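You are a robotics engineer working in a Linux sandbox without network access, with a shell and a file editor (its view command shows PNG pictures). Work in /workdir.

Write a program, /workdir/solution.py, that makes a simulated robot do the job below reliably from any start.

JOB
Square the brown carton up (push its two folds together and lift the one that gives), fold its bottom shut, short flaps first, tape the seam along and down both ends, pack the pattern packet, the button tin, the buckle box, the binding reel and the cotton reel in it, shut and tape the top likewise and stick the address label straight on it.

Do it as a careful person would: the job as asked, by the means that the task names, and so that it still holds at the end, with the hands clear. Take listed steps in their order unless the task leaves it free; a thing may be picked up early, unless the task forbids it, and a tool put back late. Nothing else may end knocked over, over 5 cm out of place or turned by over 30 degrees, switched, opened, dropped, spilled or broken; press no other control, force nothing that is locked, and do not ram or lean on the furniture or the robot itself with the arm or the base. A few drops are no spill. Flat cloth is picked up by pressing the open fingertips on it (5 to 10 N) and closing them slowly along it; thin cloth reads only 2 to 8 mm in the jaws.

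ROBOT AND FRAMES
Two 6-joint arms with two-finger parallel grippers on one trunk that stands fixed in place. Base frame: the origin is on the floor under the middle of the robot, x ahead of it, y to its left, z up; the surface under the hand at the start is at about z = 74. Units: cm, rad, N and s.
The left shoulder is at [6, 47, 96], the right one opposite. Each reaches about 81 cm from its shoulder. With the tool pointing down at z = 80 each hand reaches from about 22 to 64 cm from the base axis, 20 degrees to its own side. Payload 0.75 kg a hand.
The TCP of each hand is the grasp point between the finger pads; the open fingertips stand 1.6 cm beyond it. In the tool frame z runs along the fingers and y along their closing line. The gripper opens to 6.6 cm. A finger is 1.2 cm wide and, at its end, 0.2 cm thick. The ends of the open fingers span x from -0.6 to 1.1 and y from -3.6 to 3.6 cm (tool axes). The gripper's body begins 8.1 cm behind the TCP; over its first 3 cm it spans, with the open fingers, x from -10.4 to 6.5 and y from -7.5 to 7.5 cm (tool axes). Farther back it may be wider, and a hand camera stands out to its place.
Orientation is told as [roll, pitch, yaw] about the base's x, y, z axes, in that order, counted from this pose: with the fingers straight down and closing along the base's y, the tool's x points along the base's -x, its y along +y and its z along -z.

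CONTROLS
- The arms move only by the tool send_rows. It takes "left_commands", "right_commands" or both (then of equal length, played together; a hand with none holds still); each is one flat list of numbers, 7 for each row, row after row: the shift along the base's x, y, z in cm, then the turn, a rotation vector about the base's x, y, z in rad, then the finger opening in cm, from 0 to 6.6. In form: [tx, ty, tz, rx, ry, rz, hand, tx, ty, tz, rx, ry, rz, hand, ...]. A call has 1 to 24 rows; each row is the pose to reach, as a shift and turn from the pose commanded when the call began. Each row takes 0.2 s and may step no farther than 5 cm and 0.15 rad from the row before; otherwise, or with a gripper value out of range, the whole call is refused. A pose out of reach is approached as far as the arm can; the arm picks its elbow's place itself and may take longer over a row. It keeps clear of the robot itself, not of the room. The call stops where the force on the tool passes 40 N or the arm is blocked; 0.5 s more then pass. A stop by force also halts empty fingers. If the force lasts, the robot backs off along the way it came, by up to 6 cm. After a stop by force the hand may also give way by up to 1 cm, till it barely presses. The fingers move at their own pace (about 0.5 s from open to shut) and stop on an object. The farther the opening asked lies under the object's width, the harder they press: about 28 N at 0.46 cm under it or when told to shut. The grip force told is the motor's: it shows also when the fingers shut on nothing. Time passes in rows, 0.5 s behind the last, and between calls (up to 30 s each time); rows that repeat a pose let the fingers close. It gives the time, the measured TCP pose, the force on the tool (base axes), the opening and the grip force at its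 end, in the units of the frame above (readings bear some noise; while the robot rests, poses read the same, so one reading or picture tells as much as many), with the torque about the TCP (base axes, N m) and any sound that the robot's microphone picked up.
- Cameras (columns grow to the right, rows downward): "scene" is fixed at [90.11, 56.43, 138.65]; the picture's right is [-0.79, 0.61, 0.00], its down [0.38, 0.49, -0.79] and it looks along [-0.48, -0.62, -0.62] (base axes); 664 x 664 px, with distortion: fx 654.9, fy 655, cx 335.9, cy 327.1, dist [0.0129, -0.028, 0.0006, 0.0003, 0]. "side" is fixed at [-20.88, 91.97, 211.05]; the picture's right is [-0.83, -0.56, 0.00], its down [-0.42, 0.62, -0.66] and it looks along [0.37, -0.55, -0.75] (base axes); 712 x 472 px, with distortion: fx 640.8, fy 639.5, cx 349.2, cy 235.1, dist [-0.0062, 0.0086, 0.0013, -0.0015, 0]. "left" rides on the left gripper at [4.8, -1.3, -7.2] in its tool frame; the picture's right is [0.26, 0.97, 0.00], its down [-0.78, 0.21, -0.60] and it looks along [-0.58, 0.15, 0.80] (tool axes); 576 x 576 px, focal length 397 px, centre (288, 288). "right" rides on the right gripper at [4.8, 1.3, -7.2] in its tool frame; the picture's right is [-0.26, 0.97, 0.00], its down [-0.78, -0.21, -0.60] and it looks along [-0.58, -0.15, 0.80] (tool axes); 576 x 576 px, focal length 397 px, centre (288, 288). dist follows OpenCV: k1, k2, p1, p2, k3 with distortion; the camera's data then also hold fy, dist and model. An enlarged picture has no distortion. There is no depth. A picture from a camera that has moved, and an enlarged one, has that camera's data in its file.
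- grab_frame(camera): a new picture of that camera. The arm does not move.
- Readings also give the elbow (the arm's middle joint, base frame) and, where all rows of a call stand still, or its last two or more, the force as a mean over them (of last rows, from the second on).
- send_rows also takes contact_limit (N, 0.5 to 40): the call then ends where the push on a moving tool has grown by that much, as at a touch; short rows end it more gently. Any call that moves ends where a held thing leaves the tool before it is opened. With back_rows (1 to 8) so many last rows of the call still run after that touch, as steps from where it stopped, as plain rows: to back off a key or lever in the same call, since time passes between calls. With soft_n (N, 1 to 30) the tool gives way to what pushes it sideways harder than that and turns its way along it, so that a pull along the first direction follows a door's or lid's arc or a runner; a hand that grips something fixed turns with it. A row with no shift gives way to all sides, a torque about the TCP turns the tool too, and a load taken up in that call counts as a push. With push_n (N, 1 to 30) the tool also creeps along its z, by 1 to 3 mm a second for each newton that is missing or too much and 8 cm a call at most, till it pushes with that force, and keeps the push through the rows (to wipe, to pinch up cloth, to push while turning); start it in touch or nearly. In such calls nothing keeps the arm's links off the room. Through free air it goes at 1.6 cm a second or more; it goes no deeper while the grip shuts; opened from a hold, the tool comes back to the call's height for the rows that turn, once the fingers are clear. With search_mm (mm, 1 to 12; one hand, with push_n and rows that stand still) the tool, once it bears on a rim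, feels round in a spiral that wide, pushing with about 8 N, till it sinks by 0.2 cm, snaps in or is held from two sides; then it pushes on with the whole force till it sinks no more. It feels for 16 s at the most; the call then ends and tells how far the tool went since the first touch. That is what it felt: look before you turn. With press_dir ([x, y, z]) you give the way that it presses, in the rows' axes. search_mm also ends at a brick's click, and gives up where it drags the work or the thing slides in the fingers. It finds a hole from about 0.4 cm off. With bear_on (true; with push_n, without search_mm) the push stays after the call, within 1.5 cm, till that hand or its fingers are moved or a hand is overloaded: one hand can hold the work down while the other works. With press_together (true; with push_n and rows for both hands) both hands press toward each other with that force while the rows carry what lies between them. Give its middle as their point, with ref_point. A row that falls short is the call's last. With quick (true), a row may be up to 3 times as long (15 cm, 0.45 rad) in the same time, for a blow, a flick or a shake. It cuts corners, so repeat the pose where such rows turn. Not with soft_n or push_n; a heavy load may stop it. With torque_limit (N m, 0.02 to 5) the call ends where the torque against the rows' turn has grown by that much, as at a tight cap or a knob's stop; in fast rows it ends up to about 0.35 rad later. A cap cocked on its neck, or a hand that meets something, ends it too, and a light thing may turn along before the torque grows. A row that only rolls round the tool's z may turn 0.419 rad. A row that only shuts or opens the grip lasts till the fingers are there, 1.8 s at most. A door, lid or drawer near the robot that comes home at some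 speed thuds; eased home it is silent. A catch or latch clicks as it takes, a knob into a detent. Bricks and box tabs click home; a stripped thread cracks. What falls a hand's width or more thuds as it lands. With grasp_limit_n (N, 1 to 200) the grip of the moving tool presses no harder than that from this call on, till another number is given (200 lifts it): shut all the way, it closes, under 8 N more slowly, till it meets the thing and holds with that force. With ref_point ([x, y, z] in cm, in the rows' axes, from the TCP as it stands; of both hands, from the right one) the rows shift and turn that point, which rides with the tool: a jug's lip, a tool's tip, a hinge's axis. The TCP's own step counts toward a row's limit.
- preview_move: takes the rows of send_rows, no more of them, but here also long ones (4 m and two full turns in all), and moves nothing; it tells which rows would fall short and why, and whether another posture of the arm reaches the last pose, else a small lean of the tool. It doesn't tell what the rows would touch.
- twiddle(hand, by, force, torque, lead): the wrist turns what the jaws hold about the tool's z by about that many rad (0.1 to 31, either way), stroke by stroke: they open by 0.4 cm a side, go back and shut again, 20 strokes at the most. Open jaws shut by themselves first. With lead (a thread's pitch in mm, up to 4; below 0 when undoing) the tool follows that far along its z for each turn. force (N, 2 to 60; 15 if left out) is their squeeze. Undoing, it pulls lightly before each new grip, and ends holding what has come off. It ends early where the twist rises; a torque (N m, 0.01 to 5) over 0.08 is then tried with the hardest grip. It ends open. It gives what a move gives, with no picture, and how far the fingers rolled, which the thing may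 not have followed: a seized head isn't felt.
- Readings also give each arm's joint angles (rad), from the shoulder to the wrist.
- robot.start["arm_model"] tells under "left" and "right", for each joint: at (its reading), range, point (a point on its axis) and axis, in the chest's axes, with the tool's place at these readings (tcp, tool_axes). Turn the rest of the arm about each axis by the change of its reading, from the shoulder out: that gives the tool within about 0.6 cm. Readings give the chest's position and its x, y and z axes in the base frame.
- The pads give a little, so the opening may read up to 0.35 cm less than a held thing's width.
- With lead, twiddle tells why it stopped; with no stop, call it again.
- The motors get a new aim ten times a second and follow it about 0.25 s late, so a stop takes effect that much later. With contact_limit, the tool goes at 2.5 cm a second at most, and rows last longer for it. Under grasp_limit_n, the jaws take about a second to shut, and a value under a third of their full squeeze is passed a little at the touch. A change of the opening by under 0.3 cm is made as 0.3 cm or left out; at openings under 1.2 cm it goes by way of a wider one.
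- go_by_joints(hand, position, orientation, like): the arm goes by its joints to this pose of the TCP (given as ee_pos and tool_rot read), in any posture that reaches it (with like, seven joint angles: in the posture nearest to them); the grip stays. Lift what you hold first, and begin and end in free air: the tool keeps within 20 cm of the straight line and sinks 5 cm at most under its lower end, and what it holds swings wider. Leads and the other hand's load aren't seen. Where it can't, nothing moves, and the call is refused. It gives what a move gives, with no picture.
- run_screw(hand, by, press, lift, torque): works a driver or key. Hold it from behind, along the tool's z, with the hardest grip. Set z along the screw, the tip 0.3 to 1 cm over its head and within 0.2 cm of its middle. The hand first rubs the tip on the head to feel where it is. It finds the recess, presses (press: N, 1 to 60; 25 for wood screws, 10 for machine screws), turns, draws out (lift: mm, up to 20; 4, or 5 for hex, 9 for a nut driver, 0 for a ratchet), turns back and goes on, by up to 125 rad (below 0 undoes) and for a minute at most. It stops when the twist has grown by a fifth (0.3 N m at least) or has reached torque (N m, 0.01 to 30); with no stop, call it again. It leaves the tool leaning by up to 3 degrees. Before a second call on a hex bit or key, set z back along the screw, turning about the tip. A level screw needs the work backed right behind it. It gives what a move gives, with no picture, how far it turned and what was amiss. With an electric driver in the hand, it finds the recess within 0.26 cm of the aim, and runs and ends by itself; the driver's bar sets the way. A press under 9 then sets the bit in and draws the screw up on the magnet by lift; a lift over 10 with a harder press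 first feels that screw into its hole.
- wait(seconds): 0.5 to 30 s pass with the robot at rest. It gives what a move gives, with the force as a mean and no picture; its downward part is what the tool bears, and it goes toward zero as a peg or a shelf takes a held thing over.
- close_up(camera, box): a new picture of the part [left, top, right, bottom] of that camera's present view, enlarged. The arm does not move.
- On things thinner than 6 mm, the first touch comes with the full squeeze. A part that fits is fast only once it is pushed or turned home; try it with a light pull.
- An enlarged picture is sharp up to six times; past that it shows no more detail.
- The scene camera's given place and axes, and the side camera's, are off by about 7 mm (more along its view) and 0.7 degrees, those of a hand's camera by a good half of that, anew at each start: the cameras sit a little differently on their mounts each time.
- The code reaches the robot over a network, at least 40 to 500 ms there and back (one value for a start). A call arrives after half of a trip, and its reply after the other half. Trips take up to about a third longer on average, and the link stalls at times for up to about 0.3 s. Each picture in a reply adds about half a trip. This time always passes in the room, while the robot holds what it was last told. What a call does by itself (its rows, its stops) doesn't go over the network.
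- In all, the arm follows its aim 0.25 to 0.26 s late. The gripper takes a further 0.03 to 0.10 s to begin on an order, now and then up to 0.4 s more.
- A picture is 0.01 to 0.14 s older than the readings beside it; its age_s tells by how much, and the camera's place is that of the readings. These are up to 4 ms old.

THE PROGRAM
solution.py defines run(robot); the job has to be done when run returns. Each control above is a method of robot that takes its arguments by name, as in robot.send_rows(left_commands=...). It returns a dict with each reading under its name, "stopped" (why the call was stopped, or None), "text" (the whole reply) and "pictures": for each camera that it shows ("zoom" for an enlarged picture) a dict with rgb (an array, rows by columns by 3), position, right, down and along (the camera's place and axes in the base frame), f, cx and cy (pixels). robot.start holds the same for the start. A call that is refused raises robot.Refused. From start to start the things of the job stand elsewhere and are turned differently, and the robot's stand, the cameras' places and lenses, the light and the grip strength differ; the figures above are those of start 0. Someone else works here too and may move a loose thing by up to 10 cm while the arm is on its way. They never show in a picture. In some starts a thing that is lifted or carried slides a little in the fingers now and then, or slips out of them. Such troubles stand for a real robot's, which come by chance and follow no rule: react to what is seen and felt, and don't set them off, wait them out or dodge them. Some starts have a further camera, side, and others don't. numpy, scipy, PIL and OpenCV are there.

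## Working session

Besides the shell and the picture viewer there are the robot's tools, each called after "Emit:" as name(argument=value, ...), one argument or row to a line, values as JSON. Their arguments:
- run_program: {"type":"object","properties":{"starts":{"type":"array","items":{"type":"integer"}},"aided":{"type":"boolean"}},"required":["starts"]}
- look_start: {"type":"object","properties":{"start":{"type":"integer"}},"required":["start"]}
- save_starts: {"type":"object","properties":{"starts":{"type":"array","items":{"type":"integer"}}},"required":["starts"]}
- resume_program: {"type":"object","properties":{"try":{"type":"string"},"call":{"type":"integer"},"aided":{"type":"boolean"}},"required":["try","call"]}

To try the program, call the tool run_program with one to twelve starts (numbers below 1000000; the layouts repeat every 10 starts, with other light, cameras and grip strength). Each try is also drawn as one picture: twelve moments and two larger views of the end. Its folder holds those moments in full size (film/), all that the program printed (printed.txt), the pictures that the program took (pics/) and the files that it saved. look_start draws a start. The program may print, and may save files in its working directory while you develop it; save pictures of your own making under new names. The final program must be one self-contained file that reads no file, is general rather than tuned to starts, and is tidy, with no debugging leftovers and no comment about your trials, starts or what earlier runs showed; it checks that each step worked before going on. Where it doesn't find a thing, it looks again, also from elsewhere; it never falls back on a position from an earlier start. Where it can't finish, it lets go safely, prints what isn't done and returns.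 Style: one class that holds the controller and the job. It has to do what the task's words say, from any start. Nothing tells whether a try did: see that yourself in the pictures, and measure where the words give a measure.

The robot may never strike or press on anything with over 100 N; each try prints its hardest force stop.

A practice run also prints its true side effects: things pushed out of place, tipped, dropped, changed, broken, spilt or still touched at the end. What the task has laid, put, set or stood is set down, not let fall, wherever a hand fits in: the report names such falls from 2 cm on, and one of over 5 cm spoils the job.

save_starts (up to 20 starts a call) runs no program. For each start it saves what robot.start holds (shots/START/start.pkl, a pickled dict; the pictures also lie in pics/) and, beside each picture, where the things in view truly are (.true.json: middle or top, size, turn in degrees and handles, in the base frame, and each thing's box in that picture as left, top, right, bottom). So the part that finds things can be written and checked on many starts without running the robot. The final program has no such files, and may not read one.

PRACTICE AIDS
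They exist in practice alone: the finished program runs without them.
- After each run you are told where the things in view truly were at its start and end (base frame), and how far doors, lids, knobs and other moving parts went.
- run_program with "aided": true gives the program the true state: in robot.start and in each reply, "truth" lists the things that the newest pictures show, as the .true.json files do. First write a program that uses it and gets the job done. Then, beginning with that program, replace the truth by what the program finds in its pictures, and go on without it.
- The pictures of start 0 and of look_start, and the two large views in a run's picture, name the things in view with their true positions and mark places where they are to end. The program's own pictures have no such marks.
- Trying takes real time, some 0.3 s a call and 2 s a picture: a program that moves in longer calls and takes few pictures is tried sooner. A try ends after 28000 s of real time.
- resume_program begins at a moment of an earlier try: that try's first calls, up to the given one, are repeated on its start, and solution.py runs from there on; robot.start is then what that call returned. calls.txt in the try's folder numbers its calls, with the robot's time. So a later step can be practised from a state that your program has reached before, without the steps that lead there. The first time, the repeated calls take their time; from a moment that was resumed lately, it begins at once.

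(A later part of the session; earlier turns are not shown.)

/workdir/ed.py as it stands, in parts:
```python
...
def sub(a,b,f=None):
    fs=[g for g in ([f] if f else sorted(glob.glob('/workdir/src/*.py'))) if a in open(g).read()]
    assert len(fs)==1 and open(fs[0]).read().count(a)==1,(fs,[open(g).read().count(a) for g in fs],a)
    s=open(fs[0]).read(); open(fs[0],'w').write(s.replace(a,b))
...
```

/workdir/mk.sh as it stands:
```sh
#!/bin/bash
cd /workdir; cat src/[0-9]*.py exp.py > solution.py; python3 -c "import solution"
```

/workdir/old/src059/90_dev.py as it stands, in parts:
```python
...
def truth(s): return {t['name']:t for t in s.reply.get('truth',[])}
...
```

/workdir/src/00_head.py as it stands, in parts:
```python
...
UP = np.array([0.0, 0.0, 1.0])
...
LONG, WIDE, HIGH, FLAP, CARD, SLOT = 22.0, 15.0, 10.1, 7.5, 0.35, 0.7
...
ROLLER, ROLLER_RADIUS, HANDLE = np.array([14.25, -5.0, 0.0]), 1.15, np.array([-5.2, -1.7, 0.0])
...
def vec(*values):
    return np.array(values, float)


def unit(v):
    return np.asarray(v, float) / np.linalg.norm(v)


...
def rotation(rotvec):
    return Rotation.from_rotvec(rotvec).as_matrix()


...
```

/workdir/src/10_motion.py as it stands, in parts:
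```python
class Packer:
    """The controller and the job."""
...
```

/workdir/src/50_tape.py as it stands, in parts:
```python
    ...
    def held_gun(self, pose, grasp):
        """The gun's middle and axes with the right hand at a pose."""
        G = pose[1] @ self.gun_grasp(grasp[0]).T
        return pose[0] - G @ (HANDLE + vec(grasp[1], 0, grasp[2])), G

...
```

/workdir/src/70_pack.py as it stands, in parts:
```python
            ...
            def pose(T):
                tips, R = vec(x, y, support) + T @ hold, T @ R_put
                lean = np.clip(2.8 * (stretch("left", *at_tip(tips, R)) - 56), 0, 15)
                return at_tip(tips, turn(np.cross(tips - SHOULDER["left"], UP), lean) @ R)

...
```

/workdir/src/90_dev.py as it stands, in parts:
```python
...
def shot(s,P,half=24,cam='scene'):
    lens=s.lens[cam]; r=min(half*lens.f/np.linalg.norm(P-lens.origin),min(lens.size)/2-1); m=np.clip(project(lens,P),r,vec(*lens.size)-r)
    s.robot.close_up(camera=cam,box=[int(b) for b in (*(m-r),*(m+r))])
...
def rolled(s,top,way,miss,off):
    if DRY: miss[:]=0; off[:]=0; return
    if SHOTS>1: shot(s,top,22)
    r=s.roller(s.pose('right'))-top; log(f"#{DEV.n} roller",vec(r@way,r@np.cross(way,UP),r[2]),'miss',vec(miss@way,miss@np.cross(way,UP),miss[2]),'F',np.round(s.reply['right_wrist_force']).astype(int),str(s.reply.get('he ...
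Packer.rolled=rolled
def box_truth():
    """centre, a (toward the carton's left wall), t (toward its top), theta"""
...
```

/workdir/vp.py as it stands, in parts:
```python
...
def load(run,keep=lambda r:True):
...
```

```bash
cd /workdir; export PYTHONPATH=/workdir:$PYTHONPATH; cat vp.py; python3 - <<'E'
from vp import *
R=load('068_start140',lambda r:True)
for r in R:
    if 150<r['n']<200:
        print(r['n'],r['tag'],[ (k,v) for k,v in r['truth'].items() if 'gun' in k or 'tape' in k])
E
ls runs/068_start140 | head -30; ls runs/068_start140/pics | sed -n '100,130p'
```

```text
import solution as m, numpy as np, pickle, cv2, glob, json
from types import SimpleNamespace as N
from PIL import Image
np.set_printoptions(precision=1,suppress=True,linewidth=200)
def load(run,keep=lambda r:True):
    d=f'runs/{run}'; f=open(d+'/views.pkl','rb'); out=[]
    while True:
        try: r=pickle.load(f)
        except EOFError: return out
        if not keep(r): continue
        V=[]
        for v in r['views']:
            v=N(**v); v.rgb=cv2.imdecode(v.rgb,1)
            cam=getattr(v,'camera',None) or min((c for c in('scene','side') if c in r['white']),key=lambda c:np.linalg.norm(v.origin-json.load(open(f'{d}/pics/000_{c}.json'))['position'])) if not hasattr(v,'joints') else getattr(v,'camera',None)
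            w=r['white'][cam] if hasattr(v,'camera') else m.tones(np.array(Image.open(f'{d}/pics/000_{cam}.png').convert('RGB')))[3] if cam else None
            v.light,v.red,v.yellow,_=m.tones(v.rgb,w); h=np.unpackbits(v.hidden)[:v.light.size].reshape(v.light.shape)>0
            v.light[h]=v.red[h]=v.yellow[h]=np.nan; V.append(v)
        r['views']=V; r['run']=run; out.append(r)
def paint(v,masks,solids=()):
    t,b=masks(v); im=v.rgb.astype(float); im[t]=im[t]*0.5+(0,127,0); im[b]=im[b]*0.5+(0,0,127); im=im.astype(np.uint8).copy()
    for so in solids: cv2.polylines(im,[cv2.convexHull((np.clip(m.project(v,so),-1e4,1e4)*8-4).round().astype(np.int32))],True,(255,0,255),1,cv2.LINE_AA,3)
    return im
def sheet(ims,cols,size,fn='v/m.png'):
    T=[]
    for im in ims:
        k=size/max(im.shape[:2]); t=np.zeros((size,size,3),np.uint8); s=cv2.resize(im,None,fx=k,fy=k,interpolation=cv2.INTER_AREA)[:size,:size]; t[:s.shape[0],:s.shape[1]]=s; T.append(t)
    T+=[T[0]*0]*(-len(T)%cols); cv2.imwrite(fn,np.vstack([np.hstack(T[i:i+cols]) for i in range(0,len(T),cols)])[...,::-1])
153 resting_gun [('red tape gun', {'name': 'red tape gun', 'centre': [47.1, -40.0, 77.8], 'size': [30.7, 12.5, 5.8], 'yaw': 6.0, 'tilt': 0, 'foot_top_z': [74.9, 80.7], 'handles': [[38.0, -42.7, 77.8]]})]
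159 shape [('red tape gun', {'name': 'red tape gun', 'centre': [47.3, -40.4, 91.1], 'size': [30.7, 12.5, 5.8], 'yaw': 2.0, 'tilt': 9, 'foot_top_z': [85.8, 96.3], 'handles': [[38.2, -42.5, 89.7]]})]
164 shape [('red tape gun', {'name': 'red tape gun', 'centre': [59.5, -16.5, 105.1], 'size': [30.7, 12.5, 5.8], 'yaw': 116.0, 'tilt': 96, 'foot_top_z': [88.7, 121.5], 'handles': [[58.8, -17.3, 114.5]]})]
168 left [('red tape gun', {'name': 'red tape gun', 'centre': [58.1, -16.1, 106.2], 'size': [30.7, 12.5, 5.8], 'yaw': 109.0, 'tilt': 98, 'foot_top_z': [89.8, 122.6], 'handles': [[57.3, -17.1, 115.6]]})]
182 left [('red tape gun', {'name': 'red tape gun', 'centre': [52.3, -15.8, 106.7], 'size': [30.7, 12.5, 5.8], 'yaw': 101.0, 'tilt': 98, 'foot_top_z': [90.5, 122.9], 'handles': [[51.1, -16.6, 116.1]]})]
187 left [('red tape gun', {'name': 'red tape gun', 'centre': [43.2, -10.5, 107.9], 'size': [30.7, 12.5, 5.8], 'yaw': 11.0, 'tilt': 99, 'foot_top_z': [91.3, 124.5], 'handles': [[39.3, -10.2, 116.6]]})]
calls.txt
film
film.png
fit_0044.jpg
fit_0047.jpg
fit_0063.jpg
fit_0074.jpg
fit_0079.jpg
fit_0092.jpg
fit_0096.jpg
fit_0101.jpg
fit_0114.jpg
fit_0119.jpg
fit_0127.jpg
fit_0144.jpg
fit_0148.jpg
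fit_0153.jpg
fit_0159.jpg
fit_0164.jpg
fit_0217.jpg
fit_0227.jpg
fit_0234.jpg
fit_0239.jpg
fit_0245.jpg
fit_0250.jpg
fit_0289.jpg
fit_0298.jpg
fit_0313.jpg
fit_0318.jpg
fit_0324.jpg
127_zoom.png
132_zoom.json
132_zoom.png
134_zoom.json
134_zoom.png
136_zoom.json
136_zoom.png
138_zoom.json
138_zoom.png
141_zoom.json
141_zoom.png
142_zoom.json
142_zoom.png
146_zoom.json
146_zoom.png
147_zoom.json
147_zoom.png
153_zoom.json
153_zoom.png
155_zoom.json
155_zoom.png
156_zoom.json
156_zoom.png
160_zoom.json
160_zoom.png
162_zoom.json
162_zoom.png
164_zoom.json
164_zoom.png
166_zoom.json
166_zoom.png
```

```bash
cd /workdir; cat src/05_sight.py
```

```text
# -------------------------------------------------------------------- shapes, and fitting them to pictures

CUBE = np.array([(x, y, z) for x in (-0.5, 0.5) for y in (-0.5, 0.5) for z in (-0.5, 0.5)])
# The places of the table, for maps of it from above.
STEP = 0.5
GRID = np.stack(np.meshgrid(np.arange(10, 85, STEP), np.arange(-80, 80, STEP), indexing="ij"), axis=-1)


def block(centre, axes, size):
    return centre + CUBE * size @ np.transpose(axes)


def disc(centre, axes, diameter, height):
    ring = [(cosd(a) * diameter / 2, sind(a) * diameter / 2, z * height) for a in range(0, 360, 15) for z in (-0.5, 0.5)]
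    return centre + np.array(ring) @ np.transpose(axes)


def carton_plates(centre, along, top, shear=90.0, upper=(0, 0, 0, 0), lower=(0, 0, 0, 0)):
    """The walls and flaps of the carton. Flaps are told by how far they are folded in: front, left, back, right."""
    across = np.cross(top, along)
    slant = across * sind(shear) - along * cosd(shear)
    plates = []
    for i, (way, length, out) in enumerate([(along, LONG, -slant * WIDE), (slant, WIDE, along * LONG),
                                            (-along, LONG, slant * WIDE), (-slant, WIDE, -along * LONG)]):
        normal, middle = np.cross(way, top), centre + out / 2
        plates.append(block(middle + normal * CARD / 2, np.transpose([way, top, normal]), (length, HIGH, CARD)))
        for end, angle in ((top, upper[i]), (-top, lower[i])):
            flap, face = end * cosd(angle) - normal * sind(angle), normal * cosd(angle) + end * sind(angle)
            hinge = middle + end * (HIGH / 2 - CARD * (i % 2))
            plates.append(block(hinge + flap * FLAP / 2 + face * CARD / 2, np.transpose([way, flap, face]), (length - SLOT, FLAP, CARD)))
    return plates


def project(view, points):
    local = (np.asarray(points) - view.origin) @ view.axes
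    return local[..., :2] / np.maximum(local[..., 2:], 1.0) * view.f + view.centre


def onto(view, pixels, height):
    """Where the rays through pixels meet a level plane."""
    rays = np.insert((np.asarray(pixels, float) - view.centre) / view.f, 2, 1, axis=-1) @ view.axes.T
    return view.origin + rays * (height - view.origin[2]) / rays[..., 2:]


def moved(view, change):
    """The view from a camera that is shifted by change[:3] and turned by change[3:] degrees."""
    return SimpleNamespace(**{**vars(view), "origin": view.origin + change[:3], "axes": rotation(np.radians(change[3:])) @ view.axes})


def outside(view, solids, pixels):
    """How far pixels lie outside the outline of convex solids, in cm at the solids."""
    distance = np.full(len(pixels), np.inf)
    for solid in solids:
        flat = project(view, solid)
        hull = flat[cv2.convexHull(flat.astype(np.float32), returnPoints=False)[:, 0]]
        sides = np.roll(hull, -1, axis=0) - hull
        normals = sides[:, ::-1] * (1, -1) / (np.hypot(*sides.T)[:, None] + 1e-9)
        distance = np.minimum(distance, (normals @ pixels.T - (normals * hull).sum(axis=1)[:, None]).max(axis=0))
    return distance * np.linalg.norm(np.mean([s[0] for s in solids], axis=0) - view.origin) / view.f


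def grown(mask, pixels):
    """A mask widened, or below zero narrowed, by so many pixels."""
    size = 2 * abs(int(pixels)) + 1
    return (cv2.dilate if pixels > 0 else cv2.erode)(mask.astype(np.uint8), np.ones((size, size), np.uint8)) > 0


def cleaned(mask, pixels=1):
    return grown(grown(mask, -pixels), pixels)


def distances(mask):
    """How far each pixel is from a mask."""
    return np.minimum(cv2.distanceTransform((~mask).astype(np.uint8), cv2.DIST_L2, 3), 1e4)


def covered(view, solids):
    """The pixels that solids cover."""
    mask = np.zeros(view.light.shape, np.uint8)
    for solid in solids:
        if ((solid - view.origin) @ view.axes[:, 2]).min() > 1:
            cv2.fillConvexPoly(mask, cv2.convexHull(np.clip(project(view, solid), -1e4, 1e4).round().astype(np.int32)), 1)
    return mask > 0


def evidence(view, thing, backdrop, solids, margin, count=250):
    """Sample pixels of a thing, of the backdrop and of the border between them, within a margin of solids."""
    def sample(mask):
        pixels = np.argwhere(mask & (beyond < reach))[:, ::-1] + 0.5
        return pixels[np.random.default_rng(0).permutation(len(pixels))[:count]]

    model, reach = covered(view, solids), margin * view.f / np.linalg.norm(solids[0][0] - view.origin)
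    inward, outward, beyond = distances(thing), distances(backdrop), distances(model) - distances(~model)
    facing = np.sum(np.multiply(np.gradient(inward - outward), np.gradient(beyond)), axis=0) > 0
    return sample(facing & (inward + outward < 4.5) & (np.abs(inward - outward) < 1.1)), sample(thing), sample(backdrop & (beyond > -reach))


def misfit(view, solids, samples):
    border, thing, backdrop = np.split(outside(view, solids, np.vstack(samples)), np.cumsum([len(s) for s in samples[:2]]))
    return np.concatenate([border, np.maximum(thing, 0), np.minimum(backdrop, 0)])


def fit(misses, guess, spread, scales=(1.5, 0.5, 0.15), start=None):
    """The values near a guess that make the misses least, with ever less regard for large misses."""
    guess, spread = vec(*guess), vec(*spread)

    def residuals(x, scale):
        miss = misses(guess + x * spread) / scale
        return np.concatenate([miss / np.sqrt(1 + miss ** 2) / 2, x])

    def slopes(x, scale):
        return (np.array([residuals(x + 1e-4 * e, scale) for e in np.eye(len(x))]) - residuals(x, scale)).T / 1e-4

    x = np.zeros(len(guess)) if start is None else (start - guess) / spread
    for scale in scales:
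        x = least_squares(residuals, x, slopes, args=(scale,), method="lm", ftol=1e-3, xtol=1e-3, max_nfev=25).x
    return guess + x * spread


def match(views, masks, shape, guesses, spread, margins):
    """Fit a shape to the outlines in views, from each guess and looking ever farther round it, until it fits.

    Gives its values, the share of pixels that speak against them and the length of outline that bears them out."""
    def gather(x, margin, count=250):
        return [evidence(view, *mask, shape(*x), margin, count) for view, mask in zip(views, shown)]

    def misses(x):
        solids = shape(*x)
        return np.concatenate([misfit(view, solids, sample) for view, sample in zip(views, samples)])

    shown, fits, fine = [masks(view) for view in views], [], min(margins) / 2
    for margin in margins:
        for guess in guesses:
            samples = gather(guess, margin)
            x = fit(misses, guess, spread, (margin / 2, margin / 5))
            samples = gather(x, fine)
            x = fit(misses, guess, spread, (fine / 3, 0.12), x)
            samples, solids = gather(x, fine), shape(*x)
            length = sum((np.abs(outside(view, solids, border)) < 0.3).sum() * np.linalg.norm(solids[0][0] - view.origin) / view.f / 2
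                         for view, (border, _, _) in zip(views, gather(x, 0.5, 3000)))
            fits.append((x, np.mean(np.abs(np.append(misses(x), 1)) > 0.4), length))
        best = max(fits, key=lambda result: result[2] * (1 - result[1]) ** 3)
        if best[1] < 0.04:
            break
    return best


def sampled(view, image, points):
    """A picture's values at rows and columns of points; NaN where the picture doesn't reach."""
    pixels = project(view, points).astype(np.float32) - 0.5
    pixels[(points - view.origin) @ view.axes[:, 2] < 1] = -9
    return cv2.remap(image.astype(np.float32), pixels[..., 0], pixels[..., 1], cv2.INTER_LINEAR, borderValue=np.nan)


def overhead(view, image, height):
    """A map of a picture's values on a level plane."""
    return sampled(view, image, np.insert(GRID, 2, height, axis=2))


def mapped(values, points):
    """The values of a map of the table at some points."""
    return map_coordinates(values, ((points[:, :2] - GRID[0, 0]) / STEP).T, order=1, mode="nearest")


def stripe(view, image, line, across, width):
    """How far beside a line of points a stripe of some width runs that is higher than its sides, and by how much it is."""
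    aside, half = np.arange(-6, 6.01, 0.05), width / 2
    strip = sampled(view, image, line[:, None] + aside[:, None] * across)
    rises = np.nan_to_num(strip[:, 6:] - strip[:, :-6]).mean(axis=0)
    height = np.interp(aside - half, aside[3:-3], rises) - np.interp(aside + half, aside[3:-3], rises)
    best = np.argmax(np.where(np.abs(aside) < 3.2, height, -9))
    return aside[best], height[best]


def search(views, sought, around, reach):
    """The x, y and yaw at which a shape best covers a thing and is surrounded by backdrop, and how well it does so."""
    _, signs, _, shape, height, yaws = sought
    maps = [np.nan_to_num(overhead(view, thing * 1.0 - backdrop, height)) for view in views for thing, backdrop in [signs(view)]]
    score, best = np.clip(np.sum(maps, axis=0), -1, 1), (-np.inf, None, 0)
    for yaw in yaws:
        stamp = np.zeros((141 * 5, 141 * 5), np.uint8)
        for solid in shape(0, 0, yaw):
            cv2.fillConvexPoly(stamp, cv2.convexHull((solid[:, 1::-1] / STEP * 5 + 352).round().astype(np.int32)), 1)
        inner, ring = (cv2.filter2D(score, -1, k[2::5, 2::5] / np.float32(k[2::5, 2::5].sum()), borderType=cv2.BORDER_CONSTANT)
                       for k in (grown(stamp, -3), grown(stamp, 14) & ~grown(stamp, 4)))
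        merit = np.where(np.linalg.norm(GRID - around[:2], axis=2) < reach, inner + np.minimum(inner, -ring), -2)
        at = np.unravel_index(np.argmax(merit), score.shape)
        if merit[at] > best[0]:
            best = (merit[at], vec(*GRID[at], yaw), min(inner[at], -ring[at]))
    return best[1:]


def tones(rgb, white=None):
    """Brightness, redness and yellowness of each pixel, against the white of the table."""
    colour = cv2.GaussianBlur(rgb.astype(np.float32), (0, 0), 0.8) + 2
    light, tint = colour.mean(axis=2), np.log(colour[..., :2] / colour[..., 1:])
    if white is None:
        plain = (np.abs(tint).sum(axis=2) < 0.4) & (colour.max(axis=2) < 245)
        white = np.median(tint[plain & (light >= np.percentile(light[plain], 75))], axis=0)
    return light / np.percentile(light, 97), tint[..., 0] - white[0], tint[..., 1] - white[1], white


def card_masks(view):
    """The pixels that show card, and those that show table, wall or floor."""
    light, red, yellow = view.light, view.red, view.yellow
    wooden = cv2.GaussianBlur(np.nan_to_num(1.22 * red - yellow), (0, 0), 3)
    card = (red > 0.12) & (yellow > 0.21) & (yellow < 0.6) & (light > 0.12) & (wooden < 0)
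    bare = (red + yellow < 0.24) & (light > 0.45)
    floor = (red > 0.08) & (red < 0.3) & (light > 0.25) & (wooden > 0.012)
    return cleaned(card, 2), cleaned(bare) | cleaned(floor, 4)


def gun_masks(view):
    """The pixels of the tape gun's red handle and orange roll, and those that are surely something else."""
    warmth = view.red + view.yellow / 2
    return cleaned((warmth > 0.55) & (view.light > 0.1)), cleaned(warmth < 0.42)


def colour_masks(colour):
    """Masks for a printed thing of some colour; pale things stand out from the dark boards only."""
    def masks(view):
        light, red, yellow = view.light, view.red, view.yellow
        white = (light > 0.62) & (np.abs(red) < 0.09) & (yellow < 0.2) | (light > 0.42) & (np.abs(red - 0.03) < 0.06) & (np.abs(yellow - 0.09) < 0.07)
        thing = {"yellow": (yellow > 0.45) & (red < 0.33) & (light > 0.25), "green": (red < -0.11) & (yellow > 0.03) & (light > 0.35),
                 "blue": (red < -0.14) & (yellow < -0.12) & (red + yellow < -0.32), "white": white, "pale": white | (red > 0.3)}[colour]
        letter = np.ceil(0.25 * view.f / (view.origin[2] - TABLE))
        thing = cleaned(grown(grown(cleaned(thing), letter), -letter), letter / 2)
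        dark = (light < 0.4) | (light < 0.62) & (red + yellow < -0.04)
        return thing, ~thing & (cleaned(dark, 2) if colour in ("white", "pale") else np.isfinite(light))
    return masks


def print_masks(view):
    """The pixels of white paper with print on it, and those that are not white."""
    centimetre = view.f / (view.origin[2] - FEEDER) * -view.axes[2, 2]
    light = np.nan_to_num(view.light)
    paper = cv2.morphologyEx(light, cv2.MORPH_CLOSE, np.ones((2 * int(0.25 * centimetre) + 3,) * 2, np.uint8))
    white = colour_masks("white")(view)[0]
    printed = white & cleaned(grown(grown(white, -1) & (light < 0.85 * paper), centimetre), 1.4 * centimetre)
    return printed, ~white & np.isfinite(view.light)


def stuck_masks(view):
    """The pixels of white paper, and those of card and tape."""
    paper = colour_masks("white")(view)[0]
    return paper, cleaned(view.red > 0.12) & ~paper


def good_shape(good):
    """What is looked for of one of the goods: a disc on its top, or its whole body."""
    def shape(x, y, yaw, support=BOARD):
        if good.mark:
            depth = good.size[2] if good.mark > good.size[0] - 0.5 else 0.02
            return [disc(vec(x, y, support + good.size[2] - depth / 2), np.eye(3), good.mark, depth)]
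        return [block(vec(x, y, support + good.size[2] / 2), turn(UP, yaw), good.size)]
    return shape


def label_shape(x, y, yaw, height=FEEDER):
    return [block(vec(x, y, height), turn(UP, yaw), LABEL)]


def gun_solids(centre, axes):
    return [disc(centre + axes @ ROLL, axes, 2 * ROLL_RADIUS, 5.0), block(centre + axes @ vec(-8.8, -1.6, 0), axes, (12.9, 2.3, 3.2))]


def resting_gun(x, y, yaw, height=TABLE + 3.8):
    return gun_solids(vec(x, y, height), turn(UP, yaw))


def lying(x, y, yaw, shear=2.0):
    """The carton on its front wall, whose middle is at x, y; `yaw` points along that wall to the left."""
    along = heading(yaw)
    centre = vec(x, y, TABLE + CARD) + (UP * sind(shear) - along * cosd(shear)) * WIDE / 2
    return carton_plates(centre, along, np.cross(along, UP), shear)


def standing(height):
    """The shape of the carton whose rim is at a height; flaps on the table stand straight or, under a low rim, are shut."""
    def shape(x, y, yaw, shear, *flaps):
        return carton_plates(vec(x, y, height - HIGH / 2), heading(yaw), UP, shear, flaps, [90 * (height < TABLE + HIGH + 2)] * 4)
    return shape


def fingers(gap, length=2.5):
    """The ends of the two fingers, in tool axes."""
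    return [np.array([(x + back * slope, side * (gap / 2 + y + back * flare), TIP - back)
                      for back in (0, length) for x, slope in FINGER_X for y, flare in FINGER_Y]) for side in (-1, 1)]


def carried(view, p, R):
    """A view given in tool axes, with the tool at a pose."""
    return SimpleNamespace(**{**vars(view), "origin": p + R @ view.origin, "axes": R @ view.axes})


def arm_errors(series, carton):
    """Joint offsets and camera mounts of both arms, and the flat carton's place, from each hand's views of it."""
    def placed(hand, view, errors):
        return carried(moved(view, errors[6:]), *forward(hand, view.joints + np.radians(errors[:6])))

    def misses(x):
        plates, parts = lying(*x[:3]), []
        for hand, errors in zip(HANDS, x[3:].reshape(2, -1)):
            parts += [misfit(placed(hand, view, errors), plates, view.samples) for view in series[hand]]
            parts.append(3 * misfit(moved(series[hand][0], errors[6:]), fingers(OPEN), tips[hand]))
        return np.concatenate(parts)

    tips = {}
    for hand, views in series.items():
        light = np.max([view.light for view in views], axis=0)
        border, _, backdrop = evidence(views[0], cleaned(light < 0.38), cleaned(light > 0.48), fingers(OPEN, 0.7), 0.9, 150)
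        tips[hand] = (border, border[:0], backdrop)
    x = vec(*carton, *np.zeros(24))
    for margin, scales in ((5, (3, 1.2, 0.5)), (1, (0.25, 0.1))):
        for hand, errors in zip(HANDS, x[3:].reshape(2, -1)):
            for view in series[hand]:
                view.samples = evidence(placed(hand, view, errors), *card_masks(view), lying(*x[:3]), margin, 150)
        x = fit(misses, vec(*carton, *np.zeros(24)), [3, 3, 3] + ARM_SPREAD * 2, scales, x)
    return x[:3], dict(zip(HANDS, x[3:].reshape(2, -1))), np.mean(np.abs(misses(x)) > 0.3)


def camera_error(views, solids):
    """How a fixed camera is shifted and turned, from its views of card in a known place, and the share of pixels against that."""
    def misses(change):
        return np.concatenate([misfit(moved(view, change), solids, sample) for view, sample in zip(views, samples)])

    change = np.zeros(6)
    for margin, scales in ((5, (2, 0.8)), (1, (0.3, 0.1))):
        samples = [evidence(moved(view, change), *card_masks(view), solids, margin) for view in views]
        change = fit(misses, np.zeros(6), [0.7, 0.7, 0.7, 0.6, 0.6, 0.6], scales, change)
    return change, np.mean(np.abs(np.append(misses(change), 1)) > 0.3) + (len(samples[0][0]) < 100)


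# What is looked for on the table: its name, its masks from afar and from close by, its shape, the height of its upper face
# and the ways it may be turned.
Sought = namedtuple("Sought", "name signs masks shape height yaws")
FLAT_CARTON = Sought("flat carton", card_masks, card_masks, lying, TABLE + 0.7, range(50, 131, 4))
TAPE_GUN = Sought("tape gun", gun_masks, gun_masks, resting_gun, TABLE + 5.5, range(-40, 61, 5))
ADDRESS_LABEL = Sought("address label", print_masks, colour_masks("white"), label_shape, FEEDER, range(-40, 41, 10))
```

```bash
cd /workdir; export PYTHONPATH=/workdir:$PYTHONPATH; cat > /tmp/e.py <<'E'
from ed import *
sub("""str(s.reply.get('heard',''))[:60])
Packer.rolled""","""str(s.reply.get('heard',''))[:60],true_roller(s))
def true_roller(s):
    if 'red tape gun' not in DEV.truth or not box_truth():
        if 'truth' not in s.reply: return ''
        shot(s,s.rim+UP*6,30)
    g,b=DEV.truth.get('red tape gun'),box_truth()
    if not g or not b: return ''
    c=vec(*g['centre']); G=s.held_gun(s.pose('right'),s.grasp)[1]; d=unit(vec(*g['handles'][0])-c); e=G@unit(vec(-9.33,-1.73,0))
    T=rotation(np.cross(e,d))@G; w=b[1]*np.sign(b[1]@s.along); r=c+T@ROLLER-b[0]-UP*(HIGH/2+0.25)
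    return f"TRUE{vec(r@w,r@np.cross(w,UP),r[2])} swing{np.degrees(np.cross(e,d))@G} lean{np.degrees(np.arctan2(-T[:,0]@w,-T[2,0])):.0f} cant{np.degrees(T[2,2]):.0f},{np.degrees(T[:,2]@w):.0f}"
Packer.rolled""",'src/90_dev.py')
E
python3 /tmp/e.py; cat ed.py; echo 's=None
def run(robot):
    s=fresh(robot); play(s,0,4)' > /tmp/x; cat exp.py
```

```text
import glob
def sub(a,b,f=None):
    fs=[g for g in ([f] if f else sorted(glob.glob('/workdir/src/*.py'))) if a in open(g).read()]
    assert len(fs)==1 and open(fs[0]).read().count(a)==1,(fs,[open(g).read().count(a) for g in fs],a)
    s=open(fs[0]).read(); open(fs[0],'w').write(s.replace(a,b))
def redo(name,text,f=None):
    """replace a whole method or function"""
    import re
    for g in ([f] if f else sorted(glob.glob('/workdir/src/[0-8]*.py'))):
        s=open(g).read(); m=re.search(r'^(    @staticmethod\n)?( *)def %s\(.*\n((\2 .*)?\n)*'%name,s,re.M) if name else None
        if m and len(m.group(2))<=4:
            old=m.group(0); tail=old[len(old.rstrip('\n')):]
            open(g,'w').write(s[:m.start()]+(text.strip('\n')+tail if text.strip() else '')+s[m.end():]); return
    raise KeyError(name)
def run(robot):
    s=fresh(robot); play(s)
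```

```bash
cd /workdir; export PYTHONPATH=/workdir:$PYTHONPATH; printf 'def run(robot):\n    s=fresh(robot); play(s,0,4)\n' > exp.py; ./mk.sh; python3 dry.py 15 q 2>&1 | tail -5
```

```text
start 15
  calls 118 time 238
```

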